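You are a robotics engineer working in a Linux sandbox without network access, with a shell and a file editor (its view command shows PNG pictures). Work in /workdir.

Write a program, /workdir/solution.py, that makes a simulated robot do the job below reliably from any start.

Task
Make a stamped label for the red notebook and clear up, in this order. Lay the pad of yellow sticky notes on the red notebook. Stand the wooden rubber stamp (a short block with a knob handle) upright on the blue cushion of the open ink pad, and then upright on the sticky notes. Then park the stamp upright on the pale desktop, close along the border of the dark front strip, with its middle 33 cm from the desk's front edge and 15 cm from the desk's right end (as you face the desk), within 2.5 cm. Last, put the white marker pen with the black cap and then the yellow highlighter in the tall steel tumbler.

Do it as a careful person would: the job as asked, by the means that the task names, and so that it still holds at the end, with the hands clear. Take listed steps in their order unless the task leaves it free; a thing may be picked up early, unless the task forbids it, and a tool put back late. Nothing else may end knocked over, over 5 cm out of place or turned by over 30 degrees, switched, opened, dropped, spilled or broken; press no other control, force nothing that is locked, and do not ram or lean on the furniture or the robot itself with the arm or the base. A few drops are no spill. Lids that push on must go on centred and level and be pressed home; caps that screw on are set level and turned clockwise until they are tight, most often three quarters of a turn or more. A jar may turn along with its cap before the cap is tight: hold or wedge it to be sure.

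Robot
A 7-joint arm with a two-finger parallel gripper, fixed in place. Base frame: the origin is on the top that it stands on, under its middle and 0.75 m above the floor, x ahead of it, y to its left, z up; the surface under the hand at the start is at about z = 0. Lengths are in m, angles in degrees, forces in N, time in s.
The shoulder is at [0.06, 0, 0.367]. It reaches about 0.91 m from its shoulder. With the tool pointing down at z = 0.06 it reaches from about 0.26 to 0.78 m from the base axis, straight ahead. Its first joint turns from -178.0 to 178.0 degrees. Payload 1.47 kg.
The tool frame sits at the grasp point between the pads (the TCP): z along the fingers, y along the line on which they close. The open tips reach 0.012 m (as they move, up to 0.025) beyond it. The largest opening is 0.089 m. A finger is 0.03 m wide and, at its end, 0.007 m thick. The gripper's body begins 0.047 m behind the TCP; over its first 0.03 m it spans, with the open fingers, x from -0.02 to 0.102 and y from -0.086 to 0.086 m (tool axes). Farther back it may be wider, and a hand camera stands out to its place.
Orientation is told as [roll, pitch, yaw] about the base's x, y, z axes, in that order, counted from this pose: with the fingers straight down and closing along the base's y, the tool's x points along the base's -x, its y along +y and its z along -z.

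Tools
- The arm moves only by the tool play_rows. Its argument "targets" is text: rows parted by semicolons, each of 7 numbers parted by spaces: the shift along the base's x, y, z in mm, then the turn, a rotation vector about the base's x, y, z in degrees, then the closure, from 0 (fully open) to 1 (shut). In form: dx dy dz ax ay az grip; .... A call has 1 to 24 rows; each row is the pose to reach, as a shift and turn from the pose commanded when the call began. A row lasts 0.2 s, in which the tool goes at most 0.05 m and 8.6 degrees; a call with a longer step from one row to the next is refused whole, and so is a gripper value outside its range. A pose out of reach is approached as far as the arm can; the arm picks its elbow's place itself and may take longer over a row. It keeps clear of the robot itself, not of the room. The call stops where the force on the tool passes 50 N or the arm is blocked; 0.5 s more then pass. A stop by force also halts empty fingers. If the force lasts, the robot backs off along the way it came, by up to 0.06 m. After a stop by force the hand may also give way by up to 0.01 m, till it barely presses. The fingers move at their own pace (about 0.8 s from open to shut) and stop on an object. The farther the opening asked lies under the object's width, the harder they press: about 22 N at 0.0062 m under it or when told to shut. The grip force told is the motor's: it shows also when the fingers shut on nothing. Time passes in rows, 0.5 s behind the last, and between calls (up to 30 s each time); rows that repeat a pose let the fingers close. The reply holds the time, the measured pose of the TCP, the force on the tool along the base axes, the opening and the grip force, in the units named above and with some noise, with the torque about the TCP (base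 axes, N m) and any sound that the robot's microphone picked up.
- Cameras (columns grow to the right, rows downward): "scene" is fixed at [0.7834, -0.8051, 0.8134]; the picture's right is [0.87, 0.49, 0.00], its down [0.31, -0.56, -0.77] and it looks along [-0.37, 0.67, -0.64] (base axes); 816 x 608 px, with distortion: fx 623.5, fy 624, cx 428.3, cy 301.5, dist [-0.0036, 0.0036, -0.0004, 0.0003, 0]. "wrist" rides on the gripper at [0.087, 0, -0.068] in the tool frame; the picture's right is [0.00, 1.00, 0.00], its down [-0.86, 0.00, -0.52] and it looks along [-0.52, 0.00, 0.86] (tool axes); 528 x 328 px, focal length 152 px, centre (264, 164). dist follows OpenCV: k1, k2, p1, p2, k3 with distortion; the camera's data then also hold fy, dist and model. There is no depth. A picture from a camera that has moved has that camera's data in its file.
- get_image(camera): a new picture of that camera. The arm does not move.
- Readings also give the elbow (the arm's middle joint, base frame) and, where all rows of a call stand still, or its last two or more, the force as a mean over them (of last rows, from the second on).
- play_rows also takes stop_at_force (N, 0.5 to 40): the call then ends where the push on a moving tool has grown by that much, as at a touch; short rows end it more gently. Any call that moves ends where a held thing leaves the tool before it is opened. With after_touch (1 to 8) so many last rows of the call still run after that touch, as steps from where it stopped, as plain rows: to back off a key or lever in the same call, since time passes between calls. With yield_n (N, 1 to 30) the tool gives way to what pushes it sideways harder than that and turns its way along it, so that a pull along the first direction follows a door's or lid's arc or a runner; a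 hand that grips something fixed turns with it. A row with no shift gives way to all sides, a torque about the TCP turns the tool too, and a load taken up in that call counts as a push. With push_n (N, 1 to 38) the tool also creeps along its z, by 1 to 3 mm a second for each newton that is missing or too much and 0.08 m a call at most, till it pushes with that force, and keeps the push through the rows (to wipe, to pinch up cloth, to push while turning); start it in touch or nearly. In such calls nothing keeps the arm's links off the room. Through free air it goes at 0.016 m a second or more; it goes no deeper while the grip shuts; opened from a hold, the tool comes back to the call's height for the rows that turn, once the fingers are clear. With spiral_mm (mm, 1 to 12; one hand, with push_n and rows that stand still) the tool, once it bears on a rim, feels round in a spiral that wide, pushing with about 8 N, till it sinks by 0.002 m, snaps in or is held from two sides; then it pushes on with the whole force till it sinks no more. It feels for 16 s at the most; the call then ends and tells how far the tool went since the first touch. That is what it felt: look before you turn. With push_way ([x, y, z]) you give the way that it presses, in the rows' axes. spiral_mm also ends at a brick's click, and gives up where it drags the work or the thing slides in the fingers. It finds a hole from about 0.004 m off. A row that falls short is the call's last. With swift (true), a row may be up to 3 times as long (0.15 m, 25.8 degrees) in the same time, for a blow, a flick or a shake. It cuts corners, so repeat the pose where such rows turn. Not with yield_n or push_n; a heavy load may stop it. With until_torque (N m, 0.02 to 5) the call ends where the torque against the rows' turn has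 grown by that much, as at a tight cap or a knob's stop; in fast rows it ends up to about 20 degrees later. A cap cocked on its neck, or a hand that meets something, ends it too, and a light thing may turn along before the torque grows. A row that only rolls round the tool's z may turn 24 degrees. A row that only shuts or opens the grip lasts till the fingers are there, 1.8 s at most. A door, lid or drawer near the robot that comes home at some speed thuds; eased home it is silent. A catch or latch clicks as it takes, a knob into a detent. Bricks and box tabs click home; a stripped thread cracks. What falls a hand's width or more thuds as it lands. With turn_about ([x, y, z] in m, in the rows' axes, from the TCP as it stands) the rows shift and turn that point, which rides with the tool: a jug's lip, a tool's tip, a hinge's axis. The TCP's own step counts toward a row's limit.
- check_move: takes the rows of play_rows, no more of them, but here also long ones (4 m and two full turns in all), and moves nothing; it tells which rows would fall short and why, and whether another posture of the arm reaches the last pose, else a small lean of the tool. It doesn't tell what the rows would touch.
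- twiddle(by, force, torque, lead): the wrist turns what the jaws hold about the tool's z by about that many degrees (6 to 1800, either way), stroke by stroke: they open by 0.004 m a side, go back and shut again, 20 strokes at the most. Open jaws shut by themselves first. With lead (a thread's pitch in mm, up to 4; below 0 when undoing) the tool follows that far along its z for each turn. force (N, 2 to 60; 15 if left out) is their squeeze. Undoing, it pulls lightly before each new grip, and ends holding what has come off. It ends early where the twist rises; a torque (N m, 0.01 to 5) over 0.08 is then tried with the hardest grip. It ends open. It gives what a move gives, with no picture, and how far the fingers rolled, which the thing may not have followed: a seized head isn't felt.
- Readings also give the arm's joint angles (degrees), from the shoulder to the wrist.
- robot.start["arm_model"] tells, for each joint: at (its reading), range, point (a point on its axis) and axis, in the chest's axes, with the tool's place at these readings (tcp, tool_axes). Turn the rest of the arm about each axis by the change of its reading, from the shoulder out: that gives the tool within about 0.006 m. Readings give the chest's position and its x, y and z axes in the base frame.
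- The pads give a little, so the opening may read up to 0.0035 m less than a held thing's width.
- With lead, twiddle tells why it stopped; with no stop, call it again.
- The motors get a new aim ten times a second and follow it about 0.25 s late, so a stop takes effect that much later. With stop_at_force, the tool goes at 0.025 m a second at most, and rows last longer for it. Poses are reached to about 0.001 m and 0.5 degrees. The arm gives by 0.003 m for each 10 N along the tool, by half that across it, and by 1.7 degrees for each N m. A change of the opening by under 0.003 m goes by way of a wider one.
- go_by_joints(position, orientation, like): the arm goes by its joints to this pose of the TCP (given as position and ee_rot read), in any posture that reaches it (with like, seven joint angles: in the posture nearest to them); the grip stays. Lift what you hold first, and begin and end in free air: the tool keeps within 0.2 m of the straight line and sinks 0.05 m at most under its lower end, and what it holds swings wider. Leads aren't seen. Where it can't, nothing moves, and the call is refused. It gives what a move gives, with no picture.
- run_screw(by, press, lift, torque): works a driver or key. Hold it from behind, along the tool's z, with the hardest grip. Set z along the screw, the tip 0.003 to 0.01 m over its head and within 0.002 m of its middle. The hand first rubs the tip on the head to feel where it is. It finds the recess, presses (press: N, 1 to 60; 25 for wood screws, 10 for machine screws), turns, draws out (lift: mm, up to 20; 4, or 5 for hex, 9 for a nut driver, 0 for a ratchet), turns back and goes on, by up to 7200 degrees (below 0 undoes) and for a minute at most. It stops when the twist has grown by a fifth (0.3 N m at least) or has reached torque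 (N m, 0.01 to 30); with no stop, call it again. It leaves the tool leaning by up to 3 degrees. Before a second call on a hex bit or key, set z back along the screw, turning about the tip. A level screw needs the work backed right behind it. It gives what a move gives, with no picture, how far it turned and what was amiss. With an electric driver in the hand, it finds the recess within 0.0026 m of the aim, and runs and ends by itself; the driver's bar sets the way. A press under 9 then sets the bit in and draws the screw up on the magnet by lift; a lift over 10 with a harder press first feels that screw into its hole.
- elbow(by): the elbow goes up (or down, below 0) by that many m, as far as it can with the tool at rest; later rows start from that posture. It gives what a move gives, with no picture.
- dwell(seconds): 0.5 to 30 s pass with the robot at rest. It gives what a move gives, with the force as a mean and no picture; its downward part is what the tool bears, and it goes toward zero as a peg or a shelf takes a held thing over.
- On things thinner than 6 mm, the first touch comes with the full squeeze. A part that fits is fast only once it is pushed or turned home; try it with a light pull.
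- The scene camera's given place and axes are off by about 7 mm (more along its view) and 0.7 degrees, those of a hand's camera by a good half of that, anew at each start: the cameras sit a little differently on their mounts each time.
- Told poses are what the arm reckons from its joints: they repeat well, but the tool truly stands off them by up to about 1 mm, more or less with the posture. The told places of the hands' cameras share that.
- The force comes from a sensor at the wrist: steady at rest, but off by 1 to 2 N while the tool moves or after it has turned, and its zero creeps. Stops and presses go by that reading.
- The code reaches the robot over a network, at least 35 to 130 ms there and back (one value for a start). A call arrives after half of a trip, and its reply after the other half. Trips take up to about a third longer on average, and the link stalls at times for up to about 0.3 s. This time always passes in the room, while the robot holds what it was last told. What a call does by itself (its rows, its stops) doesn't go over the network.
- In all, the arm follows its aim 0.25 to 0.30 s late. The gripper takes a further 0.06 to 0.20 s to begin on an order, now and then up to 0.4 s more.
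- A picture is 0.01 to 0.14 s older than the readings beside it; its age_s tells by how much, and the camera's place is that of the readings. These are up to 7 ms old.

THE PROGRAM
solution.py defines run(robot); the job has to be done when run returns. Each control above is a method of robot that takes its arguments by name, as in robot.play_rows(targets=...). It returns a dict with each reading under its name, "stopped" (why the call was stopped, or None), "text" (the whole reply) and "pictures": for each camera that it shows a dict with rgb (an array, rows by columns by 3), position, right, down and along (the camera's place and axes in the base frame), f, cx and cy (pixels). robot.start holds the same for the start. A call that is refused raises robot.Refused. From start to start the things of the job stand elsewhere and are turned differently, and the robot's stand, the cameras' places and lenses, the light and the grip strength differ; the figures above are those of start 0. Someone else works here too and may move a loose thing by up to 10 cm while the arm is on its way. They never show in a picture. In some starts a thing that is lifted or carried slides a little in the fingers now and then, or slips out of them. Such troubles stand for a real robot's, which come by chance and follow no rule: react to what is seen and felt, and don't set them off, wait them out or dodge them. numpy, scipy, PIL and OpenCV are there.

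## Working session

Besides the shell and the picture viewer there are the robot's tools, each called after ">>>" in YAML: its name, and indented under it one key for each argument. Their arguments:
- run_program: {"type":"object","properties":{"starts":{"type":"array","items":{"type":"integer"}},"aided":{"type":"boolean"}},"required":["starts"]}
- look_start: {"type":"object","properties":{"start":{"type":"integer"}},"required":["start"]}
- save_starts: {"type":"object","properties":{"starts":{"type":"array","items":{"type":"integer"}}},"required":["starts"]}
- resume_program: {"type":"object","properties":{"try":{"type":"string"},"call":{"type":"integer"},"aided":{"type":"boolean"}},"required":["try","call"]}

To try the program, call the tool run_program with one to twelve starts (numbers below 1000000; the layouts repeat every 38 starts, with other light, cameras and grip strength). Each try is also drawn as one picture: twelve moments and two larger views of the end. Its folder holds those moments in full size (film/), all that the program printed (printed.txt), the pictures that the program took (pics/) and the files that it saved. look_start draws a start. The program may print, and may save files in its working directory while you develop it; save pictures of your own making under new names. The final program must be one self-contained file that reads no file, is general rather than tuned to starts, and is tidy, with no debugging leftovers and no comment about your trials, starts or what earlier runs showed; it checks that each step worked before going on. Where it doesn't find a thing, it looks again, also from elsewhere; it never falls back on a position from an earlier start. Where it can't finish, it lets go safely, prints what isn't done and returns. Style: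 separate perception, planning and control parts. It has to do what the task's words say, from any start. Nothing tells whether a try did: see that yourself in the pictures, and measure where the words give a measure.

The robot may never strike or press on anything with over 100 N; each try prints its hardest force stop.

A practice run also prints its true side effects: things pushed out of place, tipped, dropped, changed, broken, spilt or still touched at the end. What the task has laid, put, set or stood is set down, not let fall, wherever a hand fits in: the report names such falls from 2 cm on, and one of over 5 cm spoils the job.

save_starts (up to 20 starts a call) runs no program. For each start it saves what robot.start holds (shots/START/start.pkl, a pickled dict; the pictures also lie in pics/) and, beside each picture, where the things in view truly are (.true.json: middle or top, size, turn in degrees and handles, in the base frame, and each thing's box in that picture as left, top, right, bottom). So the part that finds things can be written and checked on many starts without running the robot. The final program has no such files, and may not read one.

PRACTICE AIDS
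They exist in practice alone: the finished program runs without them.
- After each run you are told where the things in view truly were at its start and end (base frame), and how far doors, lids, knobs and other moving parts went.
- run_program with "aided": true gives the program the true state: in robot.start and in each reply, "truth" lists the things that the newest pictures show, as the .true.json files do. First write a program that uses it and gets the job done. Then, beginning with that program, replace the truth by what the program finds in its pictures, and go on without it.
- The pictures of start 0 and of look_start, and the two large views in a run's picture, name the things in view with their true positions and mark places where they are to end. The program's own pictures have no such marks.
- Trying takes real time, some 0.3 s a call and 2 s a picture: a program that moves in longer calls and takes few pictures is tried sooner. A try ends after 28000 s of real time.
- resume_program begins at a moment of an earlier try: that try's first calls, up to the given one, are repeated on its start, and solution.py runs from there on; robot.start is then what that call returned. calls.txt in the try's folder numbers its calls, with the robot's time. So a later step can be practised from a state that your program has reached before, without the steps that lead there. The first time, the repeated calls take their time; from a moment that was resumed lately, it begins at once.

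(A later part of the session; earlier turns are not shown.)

```bash
cd /workdir && cat dev/spy.py; cat build.sh; cat dev/chk.py
```

```text
import builtins, time as _time, pickle as _pickle, traceback as _tb
_trace=open('trace.txt','w')
def trace(*a): builtins.print(*a,file=_trace,flush=True)
def print(*a): trace(*a); builtins.print(*a)
class Spy:
    """Development only: logs the calls."""
    def __init__(s, robot):
        s._r = robot; s.start = robot.start; s.Refused = robot.Refused; s.log = []; s.truth = {}; s.watch=None; s.last=robot.start; s.now={}
        s._truth(robot.start); s.log.append(('start', {}, robot.start)); s.n=0
    def _truth(s, r):
        for t in r.get('truth') or []:
            n=t['name']+(' body' if t['name']=='ink pad' and 'centre' in t else ''); o=s.truth.get(n)
            if o and n in SIZE and n!=s.watch:
                a,b=np.array(o.get('centre') or o['top']),np.array(t.get('centre') or t['top'])
                if np.abs(a-b).max()>.004: print('   MOVED',n,a,o['yaw'],'->',b,t['yaw'])
            s.truth[n] = t
    def __getattr__(s, name):
        f = getattr(s._r, name)
        def call(**kw):
            try: r = f(**kw); s.n+=1
            except s.Refused as e:
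                trace('   REFUSED', name, str(e)[:40], np.round(kw.get('position',0),3).tolist()); raise
            s._truth(r); s.log.append((name, kw, r))
            if 'position' in r:
                s.last=r
                std={'stopped','text','time_s','position','ee_rot','force','wrist_torque','finger_gap','grasp_force','joint angles','elbow','chest position','chest axes','truth','pictures',"joints allow a turn about the tool's z of"}
                x = {k:v for k,v in r.items() if k not in std and k!='mean force' and not k.startswith('stopped')}
                dq = ' dq%.0f'%np.abs(np.array(kw['like'])-r['joint angles']).max() if 'like' in kw else ''
                trace('   #%d %s t%.1f p%s F%s g%.1f/%.0f q%s%s %s %s' % (s.n,name[:4], r['time_s'], np.round(np.array(r['position'])*1000).astype(int).tolist(), r['force'], r['finger_gap']*1000, r['grasp_force'], np.round(r['joint angles']).astype(int).tolist(), dq, (r['stopped'] or '')[:60], x or ''))
            return r
        return call
def _err(spy,W,n,tool):
    t=spy.truth.get(n)
    if n not in W.filter.poses: return 'NONE'
    p=W.filter.place(n,tool); c=apply(p,np.array([[0,0,0 if n in PENS else SIZE[n][2]*(1 if n==CUSHION else .5)]]))[0]
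    if not t: return '@%s y%.0f t%.0f'%(np.round(1000*c).astype(int).tolist(),np.degrees(yaw_of(p)),np.degrees(np.arcsin(abs(p[2,0])) if n in PENS else np.arccos(min(1,p[2,2]))))
    return 'e%s y%.0f/%.0f t%.0f/%s'%(np.round(1000*(c-(t.get('centre') or t['top']))).astype(int).tolist(),np.degrees(yaw_of(p)),t['yaw'],np.degrees(np.arcsin(abs(p[2,0])) if n in PENS else np.arccos(min(1,p[2,2]))),t.get('tilt'))
def _wrap(cls,name,after=None,before=None):
    f=getattr(cls,name)
    def g(self,*a,**k):
        if before: before(self,*a,**k)
        t=_time.process_time(); r=f(self,*a,**k)
        if after: after(self,r,_time.process_time()-t,*a,**k)
        return r
    setattr(cls,name,g)
_run=run
def run(robot):
    spy=Spy(robot); t0=_time.time()
    _wrap(World,'observe',lambda W,r,dt,views,sought=():trace('   #%d look %s %.1fs seen %s |'%(spy.n,''.join(v.source[0] for v in views),dt,''.join(sorted(n[:2] if n!=TUMBLER else 'tu' for n in r))),
        ' | '.join('%s%s %s'%(n[:6],'' if n in r else ' UNSEEN',_err(spy,W,n,views[0].tool)) for n in {*sought,W.held}-{None})))
    states={}
    def keep(W,views,sought=()):
        if len(views)<3: states[spy.n]=_pickle.dumps(dict(filter=W.filter.__dict__,desk=W.desk.__dict__,pale=W.pale,stowed=W.stowed,handled=W.handled,sought=sought,n=len(views),tt=W.taking_tool,tf=W.taken_from))
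    _wrap(World,'observe',before=keep)
    _wrap(World,'survey',lambda W,r,dt,views:trace('   survey %.0fs'%dt,' | '.join(n[:6]+' '+_err(spy,W,n,None) for n in W.ORDER)))
    _wrap(World,'_adopt',lambda W,r,dt,views,n,p:trace('      adopt',n,_err(spy,W,n,views[0].tool)) if len(views)<3 else None)
    _wrap(Desk,'measure',lambda d,r,dt,v:trace('   desk %.1f border %.3f front %.3f end %.3f'%(np.degrees(yaw_of(d.frame)),d.frame[:3,3]@d.frame[:3,1],d.front,d.end+d.frame[:3,3]@d.frame[:3,0])))
    def step(J,action,name,goal): spy.watch=name; trace('STEP',name,goal.base,'%.0f'%(_time.time()-t0))
    _wrap(Job,'attempt',before=step)
    for m in ('find','approach','grasp','bring','put_back','pull','rake','let_go','withdraw'):
        _wrap(Worker,m,before=lambda J,*a,m=m:trace(' '+m,a[0] if a and isinstance(a[0],str) else ''))
    global changed_share
    cs=changed_share
    def changed_share(a,b): r=cs(a,b); trace('   changed %.3f'%r); return r
    try: _run(spy)
    except Exception: print(_tb.format_exc()[-900:])
    finally:
        _pickle.dump(spy.log, open('log.pkl', 'wb')); _pickle.dump(states,open('states.pkl','wb')); trace('cpu %.0f wall %.0f'%(_time.process_time(),_time.time()-t0))
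#!/bin/sh
cd /workdir
cat src/a_head.py src/b_percept.py src/b_desk.py src/b_world.py src/c_plan.py src/c_transfer.py src/d_control.py src/e_job.py > solution.py
[ -n "$1" ] && cat dev/spy.py >> solution.py
[ "$1" = chaos ] && cat dev/chaos.py >> solution.py
python3 -c "import ast;ast.parse(open('solution.py').read())" && wc -l solution.py
"""Compact report on runs: releases, touches, errors."""
import sys,glob,re,os
for pat in sys.argv[1:]:
  for d in sorted(glob.glob('/workdir/runs/'+pat+'*')):
    L=open(d+'/trace.txt').read().split('\n'); out=[]; ctx=''; 
    for i,l in enumerate(L):
        s=l.strip()
        if s.startswith(('grasp','bring','pull','rake','put_back','withdraw','let_go','find','approach')): ctx=s.split()[0]
        if s.startswith('STEP'): out.append('|')
        if s.startswith('grasp'): out.append('g')
        if s.startswith('pull'): out.append('PULL')
        if s.startswith('rake'): out.append('RAKE')
        if s.startswith('put_back'): out.append('BACK')
        if s.startswith('let_go'): out.append('L')
        if s.startswith('CHAOS'): out.append('chaos')
        if s.startswith('Trouble'): out.append('slip' if 'slipped' in s else '['+s[9:50]+']')
        if s.startswith('changed'): out.append(s[8:])
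        if s.startswith('MOVED') and 'pen' not in s: out.append('moved:'+s[6:11])
        if 'UNSEEN' in s: out.append('u')
        m=re.match(r'#(\d+) (play|go_b).* stopped in row',s)
        if m and 'left the tool' not in s and not L[i+1].strip().startswith('let_go') and ctx not in('pull','pull_nearer'): out.append('TOUCH#'+m.group(1))
        m=re.match(r'#(\d+) look',s)
        if m and 'UNSEEN' not in s:
            for n,e in re.findall(r'\| (\w+)[^|]*? e\[([^]]*)\]',s):
                if max(abs(int(x)) for x in e.split(','))>5: out.append('E#%s:%s[%s]'%(m.group(1),n[:3],e.replace(' ','')))
        if 'heard' in s or 'sound' in s: out.append('snd') if 'left the tool' not in s else 0
        if 'Traceback' in s or 'Error' in s: out.append('CRASH '+s)
    print(os.path.basename(d),re.sub(r'(u )+',lambda m:'u%d '%(len(m.group(0))//2),' '.join(out)),L[-2])
```

```bash
cd /workdir && cat src/a_head.py src/b_desk.py
```

```text
"""Stamp a label for the red notebook and clear up the desk.

The file has five parts: geometry (poses and the arm's kinematics), perception
(pictures to poses of things), planning (grasps, postures and paths), control
(calls to the robot) and the job itself. Lengths are in metres and angles in
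radians, except where the robot's interface asks for other units.
"""
import itertools
from dataclasses import dataclass, replace
from functools import cached_property

import cv2
import numpy as np
from scipy import ndimage
from scipy.spatial import ConvexHull
from scipy.sparse.csgraph import dijkstra
from scipy.spatial.transform import Rotation

deg = np.radians
X, Y, Z = np.eye(3)


class Trouble(Exception):
    """A step didn't work; the caller may look again and retry."""


# =============================================================================
# Geometry
# =============================================================================

def unit(v):
    v = np.asarray(v, float)
    return v / np.maximum(np.linalg.norm(v, axis=-1, keepdims=True), 1e-12)


def dot(a, b):
    return np.einsum("...i,...i->...", a, b)


def wrap(angle, period=2 * np.pi):
    return (angle + period / 2) % period - period / 2


def heading(angle):
    """Level unit vector(s) at an angle from the x axis."""
    return np.stack([np.cos(angle), np.sin(angle), np.zeros_like(angle, float)], -1)


def bearing(v):
    return np.arctan2(v[..., 1], v[..., 0])


def pose(place=(0, 0, 0), axes=None):
    matrix = np.eye(4)
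    matrix[:3, 3] = place
    if axes is not None:
        matrix[:3, :3] = axes
    return matrix


def turn(axis, angle):
    """Pose that turns about an axis through the origin."""
    return pose(axes=Rotation.from_rotvec(np.asarray(axis, float) * angle).as_matrix())


def level_pose(x, y, z, yaw):
    return pose((x, y, z)) @ turn(Z, yaw)


def yaw_of(matrix):
    return bearing(matrix[..., :3, 0])


def shifted(matrix, shift):
    moved = np.array(matrix, float)
    moved[..., :3, 3] += shift
    return moved


def apply(matrix, points):
    """Points (n, 3) carried by one pose or by a stack of poses."""
    return points @ np.swapaxes(matrix[..., :3, :3], -1, -2) + matrix[..., None, :3, 3]


def pose_gap(a, b):
    """Distance and angle between two poses."""
    angle = Rotation.from_matrix(a[:3, :3] @ b[:3, :3].T).magnitude()
    return np.linalg.norm(a[:3, 3] - b[:3, 3]), angle


def tool_pose(place, azimuth, tilt=0.0, roll=0.0):
    """Tool pointing down, tilted towards an azimuth with the camera on top, then rolled."""
    down = pose(axes=np.diag([1.0, -1.0, -1.0]))
    return pose(place) @ turn(Z, azimuth) @ turn(Y, -tilt) @ down @ turn(Z, roll)


class Arm:
    """Forward and inverse kinematics, with joints signed as the robot reads them."""

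    UPPER, UPPER_OFFSET = 0.293, 0.0525
    FORE, FORE_OFFSET = 0.3425, 0.0775
    HAND, HAND_OFFSET = 0.247, 0.076
    LEAST_BEND = deg(4)
    WRIST_ANGLES = deg(np.arange(0, 360, 2.0))

    def __init__(self, start):
        model = start["arm_model"]
        self.shoulder = np.add(start["chest position"], model["point"][0])
        self.limits = deg(model["range"])
        self.links = [
            pose(offset) @ turn(X, deg(twist)) for offset, twist in (
                (self.shoulder, 0), ((0, 0, 0), -90), ((0, -self.UPPER, 0), 90),
                ((self.UPPER_OFFSET, 0, 0), 90), ((self.FORE_OFFSET, -self.FORE, 0), 90),
                ((0, 0, 0), 90), ((self.HAND_OFFSET, self.HAND, 0), -90))]

    def frames(self, joints):
        """Poses (..., 7, 4, 4) of the links; the last one is the tool's."""
        angles = np.array(joints, float)
        angles[..., 3] = np.pi - angles[..., 3]
        spins = np.zeros(angles.shape + (4, 4))
        spins[..., 0, 0] = spins[..., 1, 1] = np.cos(angles)
        spins[..., 1, 0] = np.sin(angles)
        spins[..., 0, 1] = -spins[..., 1, 0]
        spins[..., 2, 2] = spins[..., 3, 3] = 1
        frames, frame = [], np.eye(4)
        for k, link in enumerate(self.links):
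            frame = frame @ link @ spins[..., k, :, :]
            frames.append(frame)
        return np.stack(frames, -3)

    def tool(self, joints):
        return self.frames(joints)[..., 6, :, :]

    def outward(self, place):
        """Azimuth of a place as seen from the shoulder."""
        return bearing(np.asarray(place) - self.shoulder)

    def _triangle(self, wrist):
        """Line from shoulder to wrist, its normals, and the two links' angles to it."""
        upper = np.hypot(self.UPPER, self.UPPER_OFFSET)
        fore = np.hypot(self.FORE, self.FORE_OFFSET)
        span = np.linalg.norm(wrist - self.shoulder, axis=-1)
        line = (wrist - self.shoulder) / span[..., None]
        up = unit(Z - line * line[..., 2:])
        at_shoulder = np.arccos((upper ** 2 + span ** 2 - fore ** 2) / (2 * upper * span))
        at_wrist = np.arccos((fore ** 2 + span ** 2 - upper ** 2) / (2 * fore * span))
        at_wrist[at_shoulder + at_wrist < self.LEAST_BEND] = np.nan
        return (line, up, np.cross(line, up),
                at_shoulder + np.arctan2(self.UPPER_OFFSET, self.UPPER),
                at_wrist + np.arctan2(self.FORE_OFFSET, self.FORE))

    @np.errstate(invalid="ignore")
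    def postures(self, tools, swivels=None):
        """Joint angles (n, m, 7) and elbow swivels (n, m) for n tool poses; nan where none.

        The last joint's angle is swept. With swivels, only the postures nearest
        to these elbow angles are kept, for either way round of the wrist.
        """
        x, y, z, place = (tools[:, None, :3, k] for k in range(4))
        last = np.broadcast_to(np.tile(self.WRIST_ANGLES, 2), (len(tools), 2 * len(self.WRIST_ANGLES)))
        side = np.broadcast_to(np.repeat([1.0, -1.0], len(self.WRIST_ANGLES)), last.shape)

        def solve():
            offset = np.cos(last)[..., None] * x - np.sin(last)[..., None] * y
            axis6 = np.cross(offset, z)
            triangle = self._triangle(place - self.HAND * z - self.HAND_OFFSET * offset)
            line, up, across, _, fore_angle = triangle
            a, b = dot(up, axis6), dot(across, axis6)
            spread = np.arccos(dot(line, axis6) / np.tan(fore_angle) / np.hypot(a, b))
            return axis6, triangle, wrap(np.arctan2(b, a) + side * spread)

        axis6, (line, up, across, upper_angle, fore_angle), swivel = solve()
        if swivels is not None:
            wanted = np.tile(swivels, 2)[:, None]
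            ways = np.repeat([1.0, -1.0], len(swivels))[:, None]

            def nearest(miss):
                return np.argmin(np.nan_to_num(miss, nan=9), -1)[..., None]

            miss = np.where(side[:, None] == ways, abs(swivel[:, None] - wanted), np.nan)
            finer = last[0][nearest(miss)] + deg(np.linspace(-1, 1, 9))
            last, side = finer.reshape(len(tools), -1), np.repeat(ways, 9)
            miss = abs(solve()[2].reshape(finer.shape) - wanted)
            last, side = np.take_along_axis(finer, nearest(miss), -1)[..., 0], ways[:, 0]
            axis6, (line, up, across, upper_angle, fore_angle), swivel = solve()

        bulge = np.cos(swivel)[..., None] * up + np.sin(swivel)[..., None] * across
        axis3 = np.cos(upper_angle)[..., None] * line + np.sin(upper_angle)[..., None] * bulge
        axis5 = np.cos(fore_angle)[..., None] * line - np.sin(fore_angle)[..., None] * bulge
        axis4 = np.cross(bulge, line)
        axis2 = unit(np.cross(Z, axis3))
        axis2 = np.where(dot(axis2, axis4)[..., None] < 0, -axis2, axis2)

        def between(a, b, axis):
            return np.arctan2(dot(np.cross(a, b), axis), dot(a, b))

        joints = np.stack([
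            between(Y, axis2, Z), between(Z, axis3, axis2), between(axis2, axis4, axis3),
            upper_angle + fore_angle, between(axis4, axis6, axis5), between(axis5, z, axis6),
            wrap(last)], -1)
        joints[~(self.leeway(joints) > 0)] = np.nan
        return joints, swivel

    def leeway(self, joints):
        """Smallest angle that is left to any joint's end."""
        return np.minimum(joints - self.limits[:, 0], self.limits[:, 1] - joints).min(-1)

    def bend(self, joints):
        """How far the elbow is from being stretched."""
        return (joints[..., 3] - np.arctan2(self.UPPER_OFFSET, self.UPPER)
                - np.arctan2(self.FORE_OFFSET, self.FORE))

    def nearest(self, tool, joints):
        """The posture for a tool pose that is nearest to the given joint angles, or None."""
        options = self.postures(tool[None])[0][0]
        effort = np.linalg.norm(options - joints, axis=1)
        return None if np.isnan(effort).all() else options[np.nanargmin(effort)]


# Shapes. A thing's frame has its origin in the middle of its foot, x along its
# length and z up; a pen's origin is its middle, with x towards the cap.

NOTES, NOTEBOOK, CUSHION, STAMP = "sticky notes", "notebook", "ink pad", "rubber stamp"
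MARKER, HIGHLIGHTER, TUMBLER = "marker pen", "highlighter", "steel tumbler"
PENS = (MARKER, HIGHLIGHTER)
SIZE = {
    NOTES: (0.076, 0.076, 0.010), NOTEBOOK: (0.155, 0.210, 0.013), CUSHION: (0.096, 0.058, 0.014),
    STAMP: (0.060, 0.028, 0.078), MARKER: (0.135, 0.018, 0.018), HIGHLIGHTER: (0.122, 0.017, 0.017),
    TUMBLER: (0.072, 0.072, 0.160),
}
SYMMETRY = {NOTES: 90, NOTEBOOK: 180, STAMP: 180, TUMBLER: 10}
BLOCK_HEIGHT, KNOB_HEIGHT, KNOB_RADIUS = 0.021, 0.064, 0.015
BLOCK = (*SIZE[STAMP][:2], BLOCK_HEIGHT)
CASE_HALF, LID_OFFSET, LID_FLOOR, LID_RIM = (0.054, 0.036), 0.072, 0.005, 0.012
TUMBLER_BORE, TUMBLER_FLOOR = 0.031, 0.007
FULL_OPENING, FINGER_HALF_WIDTH = 0.089, 0.015
OPEN_WIDTH = {NOTES: FULL_OPENING, STAMP: 0.062, MARKER: 0.036, HIGHLIGHTER: 0.036}
HELD_WIDTH = {NOTES: 0.076, STAMP: 0.030, MARKER: 0.018, HIGHLIGHTER: 0.017}
WRIST_CAMERA = np.array([0.087, 0, -0.068])


def beads(path, radius, spacing):
    """Spheres (x, y, z, radius) strung along a polyline."""
    path = np.asarray(path, float)
    centres = [path[:1]]
    for a, b in zip(path, path[1:]):
        centres.append(np.linspace(a, b, int(np.ceil(np.linalg.norm(b - a) / spacing)) + 1)[1:])
    centres = np.vstack(centres)
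    return np.column_stack([centres, np.full(len(centres), radius)])


def carried(matrix, spheres):
    """Spheres moved by one pose or by a stack of poses."""
    centres = apply(matrix, spheres[:, :3])
    return np.concatenate([centres, np.broadcast_to(spheres[:, 3:], centres.shape[:-1] + (1,))], -1)


LINK_SPHERES = [
    beads([(0, 0, -0.23), (0, 0, 0)], 0.053, 0.046),
    beads([(0, 0, 0.08), (0, -0.11, 0.08), (0, -0.11, 0), (0, -0.21, 0)], 0.050, 0.055),
    beads([(0, 0, -0.04), (0.0525, 0, 0)], 0.048, 0.07),
    beads([(0, 0, 0.07), (0.0775, -0.07, 0.07), (0.0775, -0.08, 0), (0.0775, -0.16, 0)], 0.046, 0.04),
    np.vstack([beads([(0, 0, -0.14)], 0.042, 1),
               beads([(0, 0.03, -0.1), (0, 0.06, -0.07), (0, 0.06, 0)], 0.033, 0.035)]),
    beads([(0, 0, 0.03), (0, 0, -0.01), (0.076, -0.005, 0), (0.076, 0.085, 0)], 0.043, 0.04),
]


def fingertip(opening):
    """How far the fingers' ends reach beyond the TCP; they ride on swinging links."""
    return np.sqrt(0.055 ** 2 - (opening / 2 - 0.009) ** 2) - 0.030


def finger_spheres(opening):
    tip, face = fingertip(opening), opening / 2
    finger = [(x, face + 0.0035, tip - back, 0.0035)
              for x in (-0.0115, 0, 0.0115) for back in (0.0035, 0.011)]
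    finger += [(x, face + 0.007, tip - back, 0.007) for x in (-0.008, 0.008) for back in (0.021, 0.032)]
    finger += [(0, face + 0.011, tip - 0.046, 0.014), (0, face + 0.02, tip - 0.059, 0.013),
               (0, face + 0.029, tip - 0.074, 0.013)]
    return np.vstack([finger, np.multiply(finger, (1, -1, 1, 1))])


PALM_SPHERES = np.array(
    [(x, y, -0.055, 0.009) for x in (-0.013, 0.013) for y in np.linspace(-0.045, 0.045, 7)]
    + [(0, y, z, r) for z, r in ((-0.082, 0.031), (-0.12, 0.04)) for y in (-0.022, 0.022)]
    + [(0.087, 0, -0.072, 0.023), (0.06, 0, -0.097, 0.014), (-0.038, 0, -0.105, 0.028),
       (0, -0.042, -0.162, 0.017)])


def hand_spheres(opening):
    return np.vstack([finger_spheres(opening), PALM_SPHERES])


def thing_spheres(name):
    """Spheres that fill a thing which can be carried."""
    length, width, height = SIZE[name]
    if name in PENS:
        end = (length - width) / 2
        return beads([(-end, 0, 0), (end, 0, 0)], width / 2, 0.015)
    radius = min(height, BLOCK_HEIGHT) / 2
    spheres = [(x * (length / 2 - radius / 2), y * (width / 2 - radius / 2), radius, radius)
               for x in (-1, 0, 1) for y in (-1, 1)]
    if name == STAMP:
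        spheres += [(0, 0, 0.04, 0.011), (0, 0, KNOB_HEIGHT, KNOB_RADIUS)]
    return np.array(spheres)


def gripped(name, place, tool, width):
    """A thing's pose in the tool's frame once the fingers have drawn it to their middle, and where they touch it."""
    in_hand, contact = np.linalg.inv(tool) @ place, (fingertip(width) - 0.008) * Z
    middle = np.zeros(3)
    if name == STAMP:
        knob, middle = apply(in_hand, KNOB_HEIGHT * Z[None])[0], BLOCK_HEIGHT / 2 * Z
        if np.linalg.norm(knob - contact) < 0.025:
            return shifted(in_hand, -knob[1] * Y), knob * (1, 0, 1)
    axis = in_hand[:3, 0 if name in PENS else np.abs(in_hand[1, :3]).argmax()]
    spin = Rotation.align_vectors(axis * ((1, 0, 1) if name in PENS else (0, 1, 0)), axis)[0].as_matrix()
    in_hand = pose(contact, spin) @ pose(-contact) @ in_hand
    return shifted(in_hand, -apply(in_hand, middle[None])[0, 1] * Y), contact


@dataclass
class Prism:
    """Upright obstacle: a rectangle grown by a radius, between two heights, maybe bored out."""
    frame: np.ndarray
    half: tuple
    radius: float
    bottom: float
    top: float
    bore: float = 0.0

    def distance(self, points):
        offset = points[..., :2] - self.frame[:2, 3]
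        local = np.abs(offset @ heading(yaw_of(self.frame) + np.array([0, np.pi / 2]))[:, :2].T) - self.half
        outside = np.maximum(local, 0)
        across = np.hypot(outside[..., 0], outside[..., 1]) + np.minimum(np.maximum(local[..., 0], local[..., 1]), 0)
        across = np.maximum(across - self.radius, self.bore - across) if self.bore else across - self.radius
        along = np.maximum(self.bottom - points[..., 2], points[..., 2] - self.top)
        return np.hypot(np.maximum(across, 0), np.maximum(along, 0)) + np.minimum(np.maximum(across, along), 0)


STAND = [
    Prism(pose((0, 0.0475, 0)), (0.135, 0.1775), 0.013, 0.057, 0.113),
    Prism(pose(), (0, 0), 0.11, 0.0, 0.07),
    Prism(pose((-0.10, 0.175, 0)), (0, 0), 0.035, 0.10, 2.0),
]


def strongest_edge(views, frame, span, offsets, turns, tint, focus=0.3):
    """The line on the desktop, near a frame's x axis, across which the log colour grows most by a tint.

    Returns the line's frame and the mean growth towards its y. What is nearer than focus counts most.
    """
    grid = np.dstack([*np.meshgrid(np.linspace(*span, 60), offsets), np.zeros((len(offsets), 60))])
    sums, counts = np.zeros((2, len(turns), len(offsets) - 4))
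    for (k, angle), view in itertools.product(enumerate(turns), views):
        points = apply(frame @ turn(Z, angle), grid)
        shades = view.colours(points) @ tint
        steps = np.clip(shades[4:] - shades[:-4], -1, 1)
        weights = np.isfinite(steps) / (focus ** 2 + dot(points - view.eye, points - view.eye)[2:-2]) ** 2
        sums[k] += (weights * np.nan_to_num(steps)).sum(1)
        counts[k] += weights.sum(1)
    scores = ndimage.gaussian_filter1d(sums / (counts + 0.5 * counts.max() + 1e-9), 1.0)
    k, j = np.unravel_index(scores.argmax(), scores.shape)
    return frame @ turn(Z, turns[k]) @ pose(offsets[j + 2] * Y), sums[k, j] / (counts[k, j] + 1e-9)


class Desk:
    """The desk's edges, in a frame whose x runs along the dark strip's border and whose y points into the pale part."""

    BRIGHTER, GREYER = np.full(3, 1 / 3), np.array([-3.0, 0, 3.0])
    PARKING_FROM_FRONT, PARKING_FROM_END = 0.33, 0.15
    FREE_DEPTH, CLUTTER_HEIGHT = 0.26, 0.05

    def __init__(self, frame):
        self.frame, self.front, self.end = frame, -self.PARKING_FROM_FRONT, np.inf

    @classmethod
    def find(cls, views):
        """The desk with its border placed roughly, or None if the views don't show it."""
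        frame, growth = strongest_edge(
            views, pose(), (0.15, 0.85), np.arange(-0.32, 0.32, 0.01), deg(np.arange(-180, 180, 2)), cls.BRIGHTER, 3)
        return cls(frame) if growth > 0.25 else None

    def measure(self, views):
        """Finds the border, the right end and the front edge exactly; tells whether the end was seen."""
        def crosswise(x):
            return self.frame @ level_pose(x, 0, 0, np.pi / 2)

        middle = 0.6
        border = strongest_edge(views, self.frame @ pose(middle * X), (-0.35, 0.3), np.arange(-0.07, 0.07, 0.0015),
                                deg(np.arange(-4, 4.1, 0.25)), self.BRIGHTER)[0]
        self.frame = border @ pose(-middle * X)
        end = strongest_edge(views, crosswise(0.9), (0.01, 0.45), np.arange(-0.4, 0.4, 0.005), [0], self.BRIGHTER)[0]
        end, end_growth = strongest_edge(views, end, (0.01, 0.3), np.arange(-0.02, 0.02, 0.0015), [0], self.BRIGHTER)
        front, front_growth = strongest_edge(
            views, self.frame, (0.15, 0.85), np.arange(-0.37, -0.28, 0.004), [0], self.GREYER)
        if end_growth > 0.2:
            self.end = self.local(end[:3, 3])[0]
        if front_growth > 0.1:
            self.front = self.local(front[:3, 3])[1]
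        return end_growth > 0.2

    def local(self, points):
        return (points - self.frame[:3, 3]) @ self.frame[:3, :3]

    def pale(self, views):
        """The pale top's colour in some views of one camera."""
        band = np.dstack([*np.meshgrid(np.linspace(0.15, 0.85, 60), np.linspace(0.03, 0.2, 12)), np.zeros((12, 60))])
        colours = np.vstack([view.colours(apply(self.frame, band)).reshape(-1, 3) for view in views])
        colours = colours[np.isfinite(colours[:, 0])]
        if len(colours) < 30:
            return np.percentile(views[0].rgb, 80, (0, 1)).astype(np.float32)
        brightness = colours.mean(1)
        low, high = np.percentile(brightness, (45, 85))
        return np.exp(np.median(colours[(brightness >= low) & (brightness <= high)], 0)) - 6

    def inset(self, points):
        """How far points lie inside the front edge and the right end."""
        local = self.local(points)
        return np.minimum(local[..., 1] - self.front, self.end - local[..., 0])

    def clutter(self, free_points):
        """The back of the desk, where other people's things lie, as an obstacle; it begins well behind some points."""
        depth = max([self.FREE_DEPTH] + [self.local(point)[1] + 0.06 for point in free_points])
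        return Prism(self.frame @ pose((depth + 0.5) * Y), (2, 0.5), 0, 0, self.CLUTTER_HEIGHT)

    def parking(self):
        """Where the stamp is to stand: at the given measures, and wholly on the pale top."""
        if np.isinf(self.end):
            raise Trouble("the desk's right end isn't to be seen")
        depth = np.clip(self.front + self.PARKING_FROM_FRONT, SIZE[STAMP][1] / 2 + 0.003, 0.024)
        return self.frame @ pose((self.end - self.PARKING_FROM_END, depth, 0))
```

```bash
cd /workdir && cat src/b_percept.py
```

```text
# =============================================================================
# Perception
# =============================================================================

RED, BLUE, YELLOW, WOOD, DARK, LIGHT, EDGE = range(7)
CUE_CHANNEL = np.array([0, 1, 2, 3, 4, 4, 4])
CUE_SIGN = np.array([1, 1, 1, 1, -1, 1, 1], np.float32)
CUE_FLOOR = np.array([0.3, 0.3, 0.3, 0.8, 0.1, 0.1, 0.1], np.float32)
CUE_FULL = np.array([0.45, 0.45, 0.45, 0.45, 0.22, 0.1, 0.15], np.float32)
USUAL_BIAS, HALO_SPREAD = np.array([0.5, 0, 0]), 0.8
FINEST_PIXEL = 0.0005


def cue_maps(rgb):
    """Per pixel: how red, blue, yellow and wood-coloured it is, and how bright (desktop = 1)."""
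    soft = cv2.GaussianBlur(rgb, (0, 0), 0.7)
    logs = np.log(soft + 0.06)
    r, y = logs[..., 0] - logs[..., 1], logs[..., 1] - logs[..., 2]
    orange = r - 0.45 * y
    shadow_tint = np.interp(soft.mean(-1), (0.11, 0.2, 0.55), (0, 0.13, 0)).astype(np.float32)
    colours = [(r - 1.2 * np.maximum(y, 0) - 0.1) / 0.35, (-y - 0.5 * r - 0.18) / 0.35,
               np.min([(y - 0.07) / 0.24, (-orange - 0.05) / 0.12, (r + 0.35) / 0.15], 0),
               np.min([(y - shadow_tint - 0.07) / 0.16, (orange + 0.14) / 0.1, (0.27 - orange) / 0.1], 0)]
    return np.stack([*np.clip(colours, 0, 1), cv2.GaussianBlur(rgb.mean(-1), (0, 0), 0.5)])


def contrast(inner, outer, cues):
    """The step from inside to outside in the direction that a cue expects, and its strength (-1 to 1)."""
    step = np.where(cues == EDGE, np.maximum(outer - inner, 0.6 * (inner - outer)), CUE_SIGN[cues] * (inner - outer))
    return step, np.clip(step / (inner + outer + CUE_FLOOR[cues]) / CUE_FULL[cues], -1, 1)


class Solid:
    """A convex part of a thing, with the cue that tells it from what is around it."""

    def __init__(self, cue, corners):
        self.cue, self.corners = cue, np.asarray(corners, float)
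        self.planes = np.unique(ConvexHull(self.corners).equations.round(6), axis=0)

    @np.errstate(divide="ignore", invalid="ignore")
    def entry(self, eye, points, grown):
        """Where sight lines enter it, as a part of the way to their points; inf if they don't."""
        rates = (points - eye) @ self.planes[:, :3].T
        parts = (grown - self.planes[:, 3] - self.planes[:, :3] @ eye) / rates
        enter, leave = np.where(rates < 0, parts, 0).max(1), np.where(rates > 0, parts, np.inf).min(1)
        return np.where(enter < leave, enter, np.inf)

    def silhouette(self, eye):
        """Starts and ends of the edges that bound it as seen from an eye, clockwise."""
        rays = self.corners - eye
        along = unit(unit(rays).mean(0))
        right = unit(np.cross(along, (0.36, 0.48, 0.8)))
        flat = rays @ np.stack([right, np.cross(along, right)], 1) / (rays @ along)[:, None]
        order = cv2.convexHull(flat.astype(np.float32), returnPoints=False)[:, 0]
        return self.corners[order], self.corners[np.roll(order, -1)]


def slab(cue, xs, ys, zs):
    return Solid(cue, list(itertools.product(xs, ys, zs)))


def turned(cue, profile, lying=False):
    """Solid of revolution from (height, radius) pairs, about z or, lying, about x."""
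    corners = np.vstack([radius * heading(deg(np.arange(0, 360, 18))) + height * Z for height, radius in profile])
    return Solid(cue, np.roll(corners, 1, 1) if lying else corners)


PARTS = {
    NOTES: [slab(YELLOW, (-0.038, 0.038), (-0.038, 0.038), (0, 0.010)),
            slab(LIGHT, (-0.038, 0.038), (-0.038, 0.038), (0.0095, 0.010))],
    NOTEBOOK: [slab(RED, (-0.076, 0.076), (-0.106, 0.106), (0.011, 0.013))],
    CUSHION: [slab(BLUE, (-0.049, 0.049), (-0.030, 0.030), (0.013, 0.014)),
              slab(DARK, (-0.054, 0.054), (-0.036, 0.107), (0, 0.012))],
    STAMP: [turned(WOOD, [(0.046, 0.007), (0.056, 0.0125), (KNOB_HEIGHT, KNOB_RADIUS), (0.073, 0.013), (0.078, 0.009)]),
            turned(WOOD, [(BLOCK_HEIGHT, 0.007), (0.05, 0.007)]),
            slab(WOOD, (-0.030, 0.030), (-0.014, 0.014), (0.004, BLOCK_HEIGHT))],
    MARKER: [turned(DARK, [(0.0195, 0.009), (0.0675, 0.0085)], True),
             turned(LIGHT, [(-0.06, 0.0085), (0.0195, 0.0085)], True),
             turned(DARK, [(-0.0675, 0.0075), (-0.06, 0.008)], True)],
    HIGHLIGHTER: [turned(YELLOW, [(-0.053, 0.0083), (0.055, 0.0085), (0.061, 0.005)], True),
                  turned(LIGHT, [(-0.061, 0.008), (-0.053, 0.0083)], True)],
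    TUMBLER: [turned(EDGE, [(0, 0.032), (0.01, 0.0355), (0.16, 0.0365)])],
}
# One side of the stamp's block bears a white label, which may face up when the stamp lies.
LYING_STAMP = PARTS[STAMP][:2] + [Solid(EDGE, PARTS[STAMP][2].corners)]
STAND_PLATE = slab(EDGE, (-0.135, 0.135), (-0.13, 0.225), (0.07, 0.10))


@dataclass
class Outline:
    """Points on a thing's outline in its own frame, with outward normals, tangents and cues."""
    points: np.ndarray
    normals: np.ndarray
    tangents: np.ndarray
    cues: np.ndarray

    def __getitem__(self, chosen):
        return Outline(self.points[chosen], self.normals[chosen], self.tangents[chosen], self.cues[chosen])


def outline(name, place, eye, count=80):
    """About count points on the outlines of a thing's parts; short sides get more than their share."""
    parts = LYING_STAMP if name == STAMP and place[2, 2] < 0.5 else PARTS[name]
    eye = (eye - place[:3, 3]) @ place[:3, :3]
    edges = [part.silhouette(eye) for part in parts]
    starts, ends = (np.vstack([edge[k] for edge in edges]) for k in (0, 1))
    owners = np.repeat(np.arange(len(edges)), [len(edge[0]) for edge in edges])
    spans = np.cross(unit(ends - eye), unit(starts - eye))
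    lengths, normals = np.linalg.norm(spans, axis=1), unit(spans)
    shares = lengths / np.sqrt((normals @ normals.T > 0.8) @ lengths + 1e-9)
    along = np.interp((np.arange(count) + 0.5) / count, np.append(0, np.cumsum(shares)) / shares.sum(),
                      np.arange(len(shares) + 1))
    edge = along.astype(int)
    points = starts[edge] + (0.06 + 0.88 * (along - edge))[:, None] * (ends - starts)[edge]
    cues = np.array([part.cue for part in parts])[owners[edge]]
    shown = np.ones(count, bool)
    for k, part in enumerate(parts if len(edges) > 1 else ()):
        entry = part.entry(eye, points, -0.0004)
        shown &= (owners[edge] == k) | (entry > np.where((cues == part.cue) & (cues < DARK), 9, 1))
    return Outline(points, normals[edge], unit(ends - starts)[edge], cues)[shown]


class View:
    """A picture with its camera's pose, the tool's pose and the robot's parts that may hide things."""

    def __init__(self, source, picture, pose_filter, tool, spheres):
        self.source, self.filter, self.tool = source, pose_filter, tool
        self.focal = np.array([picture["f"], picture.get("fy", picture["f"])], np.float32)
        self.centre = np.array([picture["cx"], picture["cy"]], np.float32)
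        self.rgb = picture["rgb"].astype(np.float32)
        if picture.get("dist") is not None:
            matrix = np.array([[self.focal[0], 0, self.centre[0]], [0, self.focal[1], self.centre[1]], [0, 0, 1]])
            self.rgb = cv2.undistort(self.rgb, matrix, np.array(picture["dist"], float))
        axes = np.column_stack([picture["right"], picture["down"], picture["along"]])
        self.told = pose(picture["position"], Rotation.from_matrix(axes).as_matrix())
        self.spheres = spheres[np.linalg.norm(spheres[:, :3] - self.eye, axis=1) > spheres[:, 3] + 0.03]
        self.maps = None

    @property
    def camera(self):
        return self.told @ self.filter.poses[self.source]

    @property
    def eye(self):
        return self.camera[:3, 3]

    def blur(self, place):
        """By how many pixels a place may show off, as the camera's pose isn't known exactly."""
        doubt = self.filter.spread(self.source)
        return np.hypot(0.7, 0.5 * self.focal[0] * (doubt[0] / np.linalg.norm(place[:3, 3] - self.eye) + doubt[3]))

    def pixels(self, points):
        """Where points in the camera's frame show."""
        depths = np.maximum(points[..., 2], 1e-4)
        return np.stack([points[..., k] / depths * self.focal[k] + self.centre[k] for k in (0, 1)], -1)

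    def frames(self, pixels):
        return ((pixels > 2) & (pixels < np.array(self.rgb.shape[1::-1]) - 3)).all(-1)

    def project(self, points):
        return self.pixels((points - self.eye) @ self.camera[:3, :3])

    def sample(self, pixels, channels):
        """Values at pixels (m, n, 2), each of the n columns from its own channel."""
        height, width = self.maps.shape[1:]
        columns = np.clip(pixels[..., 0], 0, width - 1).astype(np.float32)
        rows = (np.clip(pixels[..., 1], 0, height - 1) + channels * height).astype(np.float32)
        return cv2.remap(self.maps.reshape(-1, width), columns, rows, cv2.INTER_LINEAR)

    def shows(self, points, others=()):
        """Which points (n, 3) are in the picture and not behind the robot or other things."""
        shown = self.frames(self.project(points))
        rays, centres = points - self.eye, self.spheres[:, :3] - self.eye
        lengths = np.linalg.norm(rays, axis=1)[:, None]
        along = rays @ centres.T / lengths
        nearest = np.clip(along, 0, lengths + 0.003)
        misses = dot(centres, centres) - 2 * nearest * along + nearest ** 2
        shown &= (misses > (self.spheres[:, 3] + 0.002 + 1.5 * nearest / self.focal[0]) ** 2).all(1)
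        shown &= STAND_PLATE.entry(self.eye, points, 0.003) > 1
        for name, place in others:
            inverse = np.linalg.inv(place)
            eye, local = apply(inverse, self.eye[None])[0], apply(inverse, points)
            for part in PARTS[name]:
                shown &= part.entry(eye, local, 0.002) > 1 - 0.008 / lengths[:, 0]
        return shown

    @cached_property
    def desktop_shown(self):
        """Per pixel: 0 where the robot hides the desktop's plane, else 1."""
        height, width = self.rgb.shape[:2]
        pixels = np.dstack(np.meshgrid(np.arange(3, width, 6), np.arange(3, height, 6)))
        rays = np.dstack([(pixels - self.centre) / self.focal, np.ones(pixels.shape[:2])]) @ self.camera[:3, :3].T
        points = self.eye + rays * self.eye[2] / np.maximum(-rays[..., 2:], 0.1)
        shown = ndimage.binary_erosion(self.shows(points.reshape(-1, 3)).reshape(pixels.shape[:2]))
        return cv2.resize(shown.astype(np.uint8), (width, height), interpolation=cv2.INTER_NEAREST)

    @cached_property
    def _desktop_logs(self):
        return np.where(self.desktop_shown[..., None], np.log(self.rgb + 6), np.float32(np.nan))

    def colours(self, points):
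        """Log colours at points (m, n, 3) on the desktop; nan where they aren't seen."""
        pixels = np.clip(self.project(points), -9, 9999).astype(np.float32)
        return cv2.remap(self._desktop_logs, pixels[..., 0], pixels[..., 1], cv2.INTER_LINEAR, borderValue=(np.nan,) * 3)


def nudged(place, change, pivot):
    """A pose after a small shift and a turn about a pivot, both in the parent's axes."""
    spin = cv2.Rodrigues(np.asarray(change[3:], float))[0]
    return pose(pivot + change[:3] + spin @ (place[:3, 3] - pivot), spin @ place[:3, :3])


@dataclass
class Sighting:
    """A thing's outline matched to the edges in one picture.

    The edges may be biased in three ways: colours bleed outwards, and the picture is shifted in u and v.
    """
    view: View
    points: np.ndarray
    directions: np.ndarray
    bias_slopes: np.ndarray
    edges: np.ndarray
    weights: np.ndarray
    share: float
    pixel_size: float

    @property
    def quality(self):
        return self.weights.mean()

    @property
    def worth(self):
        """1 for a whole thing seen from close by, less for part of it or from afar."""
        return self.share / max(1.0, 500 * self.pixel_size)

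    def misses(self, place, bias=USUAL_BIAS):
        """How far the edges lie outside the outline of a pose, in pixels."""
        return self.edges - self.bias_slopes @ bias - dot(self.view.project(apply(place, self.points)), self.directions)

    def slopes(self, place, hinge):
        """Change of the outline's pixels per shift along a frame's axes and per turn about them."""
        points, camera = apply(place, self.points), self.view.camera
        local = (points - camera[:3, 3]) @ camera[:3, :3]
        across = self.directions * self.view.focal / local[:, 2:]
        pull = np.column_stack([across, -dot(across, local[:, :2]) / local[:, 2]]) @ camera[:3, :3].T
        return np.hstack([pull @ hinge[:3, :3], np.cross(points - hinge[:3, 3], pull) @ hinge[:3, :3]])


@dataclass
class Match:
    """A thing's pose with the sightings that bear on it."""
    name: str
    place: np.ndarray
    sightings: list

    @property
    def worth(self):
        return sum(sighting.worth for sighting in self.sightings)

    @property
    def quality(self):
        return sum(sighting.worth * sighting.quality for sighting in self.sightings) / max(self.worth, 1e-9)

    @property
    def merit(self):
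        """Above 0 if the pictures speak for the pose."""
        return (self.quality - 0.4) * self.worth


def yellow_beyond_tip(view, place):
    """From 0 to 1; it is high where the white ring under the highlighter's cap is mistaken for the pen's end."""
    tip, further = view.project(apply(place, np.outer((0.055, 0.061), X)))
    radius = view.focal[0] * SIZE[HIGHLIGHTER][1] / 2 / np.linalg.norm(place[:3, 3] - view.eye)
    return view.sample((further + np.outer((1.4, 1.9), radius * unit(further - tip)))[None], YELLOW).mean()


def match_edges(view, name, place, bias, reach, others):
    """Looks for an edge within reach (m) of each visible point of a thing's outline."""
    whole = outline(name, place, view.eye)
    line = whole[view.shows(apply(place, whole.points), others)]
    if len(line.points) < 12:
        return None
    pixels, ahead, beside = (view.project(apply(place, line.points + step))
                             for step in (0, 1e-4 * line.tangents, reach * line.normals))
    tangents = unit(ahead - pixels)
    directions = np.column_stack([tangents[:, 1], -tangents[:, 0]])
    bias_slopes = np.column_stack([line.cues < DARK, directions])
    widths = np.clip(np.abs(dot(beside - pixels, directions)), 1.5, reach / FINEST_PIXEL)
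    pixels = pixels + (bias_slopes @ bias)[:, None] * directions
    span = np.ceil(1.5 * widths.max()) + 2
    offsets = np.arange(-span, span + 0.1, 0.5)
    profile = np.mean([view.sample(pixels + offsets[:, None, None] * directions + side * tangents, CUE_CHANNEL[line.cues])
                       for side in (-1, 0, 1)], 0)
    steps, strengths = contrast(profile[:-6], profile[6:], line.cues)
    peaks = (steps[1:-1] >= steps[:-2]) & (steps[1:-1] >= steps[2:])
    offsets = offsets[4:-4]
    merits = peaks * np.clip(strengths[1:-1], 0, 1) * np.exp(-0.5 * (offsets[:, None] / widths) ** 2)
    best, each = (merits * (1 + 0.2 * steps[1:-1] / (np.abs(steps).max(0) + 1e-6))).argmax(0), np.arange(len(pixels))
    before, peak, after = (steps[best + k, each] for k in range(3))
    found = offsets[best] + 0.25 * np.clip((after - before) / (2 * peak - before - after + 1e-6), -1, 1)
    sight, share = place[:3, 3] - view.eye, len(pixels) / len(whole.points)
    if name in PENS:
        share *= min(1.0, 2 * np.linalg.norm(np.cross(unit(sight), place[:3, 0])))
    weights = merits[best, each]
    if name == HIGHLIGHTER:
        weights[line.points[:, 0] > 0.05] *= 1 - 0.95 * yellow_beyond_tip(view, place)
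    return Sighting(view, line.points, directions, bias_slopes, dot(pixels, directions) + found, weights,
                    share, np.linalg.norm(sight) / view.focal[0])


def fit(views, name, start, hinge, spread, others):
    """Draws a thing's pose to the edges near its outline; it may shift and turn in a hinge frame by a spread."""
    bias_spreads = [np.append(HALO_SPREAD, [view.blur(start)] * 2) for view in views]
    stiffness = np.concatenate([spread, *bias_spreads]) ** -2.0
    change, place = np.zeros(len(stiffness)), start
    biases = change[6:].reshape(-1, 3)
    for reach, rounds in ((0.006, 3), (0.004, 2), (0.003, 2), (0.002, 0)):
        sightings = {k: match_edges(view, name, place, USUAL_BIAS + biases[k], reach, others) for k, view in enumerate(views)}
        sightings = {k: sighting for k, sighting in sightings.items() if sighting}
        if not sightings:
            break
        for _ in range(rounds):
            normal, pull = np.diag(stiffness), -stiffness * change
            for k, sighting in sightings.items():
                misses = sighting.misses(place, USUAL_BIAS + biases[k])
                slopes = np.hstack([sighting.slopes(place, hinge), np.kron(np.eye(len(views))[k], sighting.bias_slopes)])
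                weights = 0.4 * sighting.weights / (max(1.0, 0.7 * reach / sighting.pixel_size) ** 2 + misses ** 2)
                normal, pull = normal + slopes.T * weights @ slopes, pull + slopes.T @ (weights * misses)
            change += np.linalg.solve(normal, pull)
            place = nudged(start, (change[:6].reshape(2, 3) @ hinge[:3, :3].T).ravel(), hinge[:3, 3])
    return Match(name, place, list(sightings.values()))


def sweep(view, name, rests, shifts, on_desk=False, count=3):
    """The poses, of some rests each moved by some shifts, whose outlines suit a picture best."""
    body = PARTS[name][0]
    middles = apply(np.array(rests), body.corners.mean(0)[None]).mean(0) + shifts
    around = np.vstack([np.zeros(3), *(part * SIZE[name][0] * heading(deg(np.arange(0, 360, step)))
                                       for part, step in ((0.2, 45), (0.36, 15))[:1 + (name in PENS)])])
    pixels = view.project(middles[:, None] + around)
    useful = view.frames(pixels) & (np.linalg.norm(middles - view.eye, axis=1) < 0.004 * view.focal[0])[:, None]
    if body.cue < DARK:
        useful &= view.sample(pixels, body.cue) > 0.5
    useful = useful.sum(1) > 1
    groups = np.unique(np.round(unit(middles[useful] - view.eye) / 0.5), axis=0, return_inverse=True)[1]
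    found, inverse = [], np.linalg.inv(view.camera)
    for group in np.unique(groups):
        spots = shifts[useful][groups == group]
        moves = (spots @ inverse[:3, :3].T).astype(np.float32)[:, None]
        for rest in rests:
            line = outline(name, shifted(rest, spots.mean(0)), view.eye, 36)
            sides = [apply(inverse @ rest, line.points + side * line.normals).astype(np.float32) for side in (-0.005, 0.005)]
            pixels = [view.pixels(moves + side) for side in sides]
            scores = contrast(*(view.sample(side, CUE_CHANNEL[line.cues]) for side in pixels), line.cues)[1] - 0.2
            if on_desk:
                scores *= cv2.remap(view.desktop_shown, pixels[0], None, cv2.INTER_NEAREST)
            scores = scores.mean(1)
            found.append((scores.max(), shifted(rest, spots[scores.argmax()])))
    chosen = []
    for score, place in sorted(found, key=lambda pair: -pair[0]):
        if score <= 0 or len(chosen) == count:
            break
        if all(shift > 0.015 or angle > deg(25) for shift, angle in (pose_gap(place, other) for other in chosen)):
            chosen.append(place)
    return chosen
```

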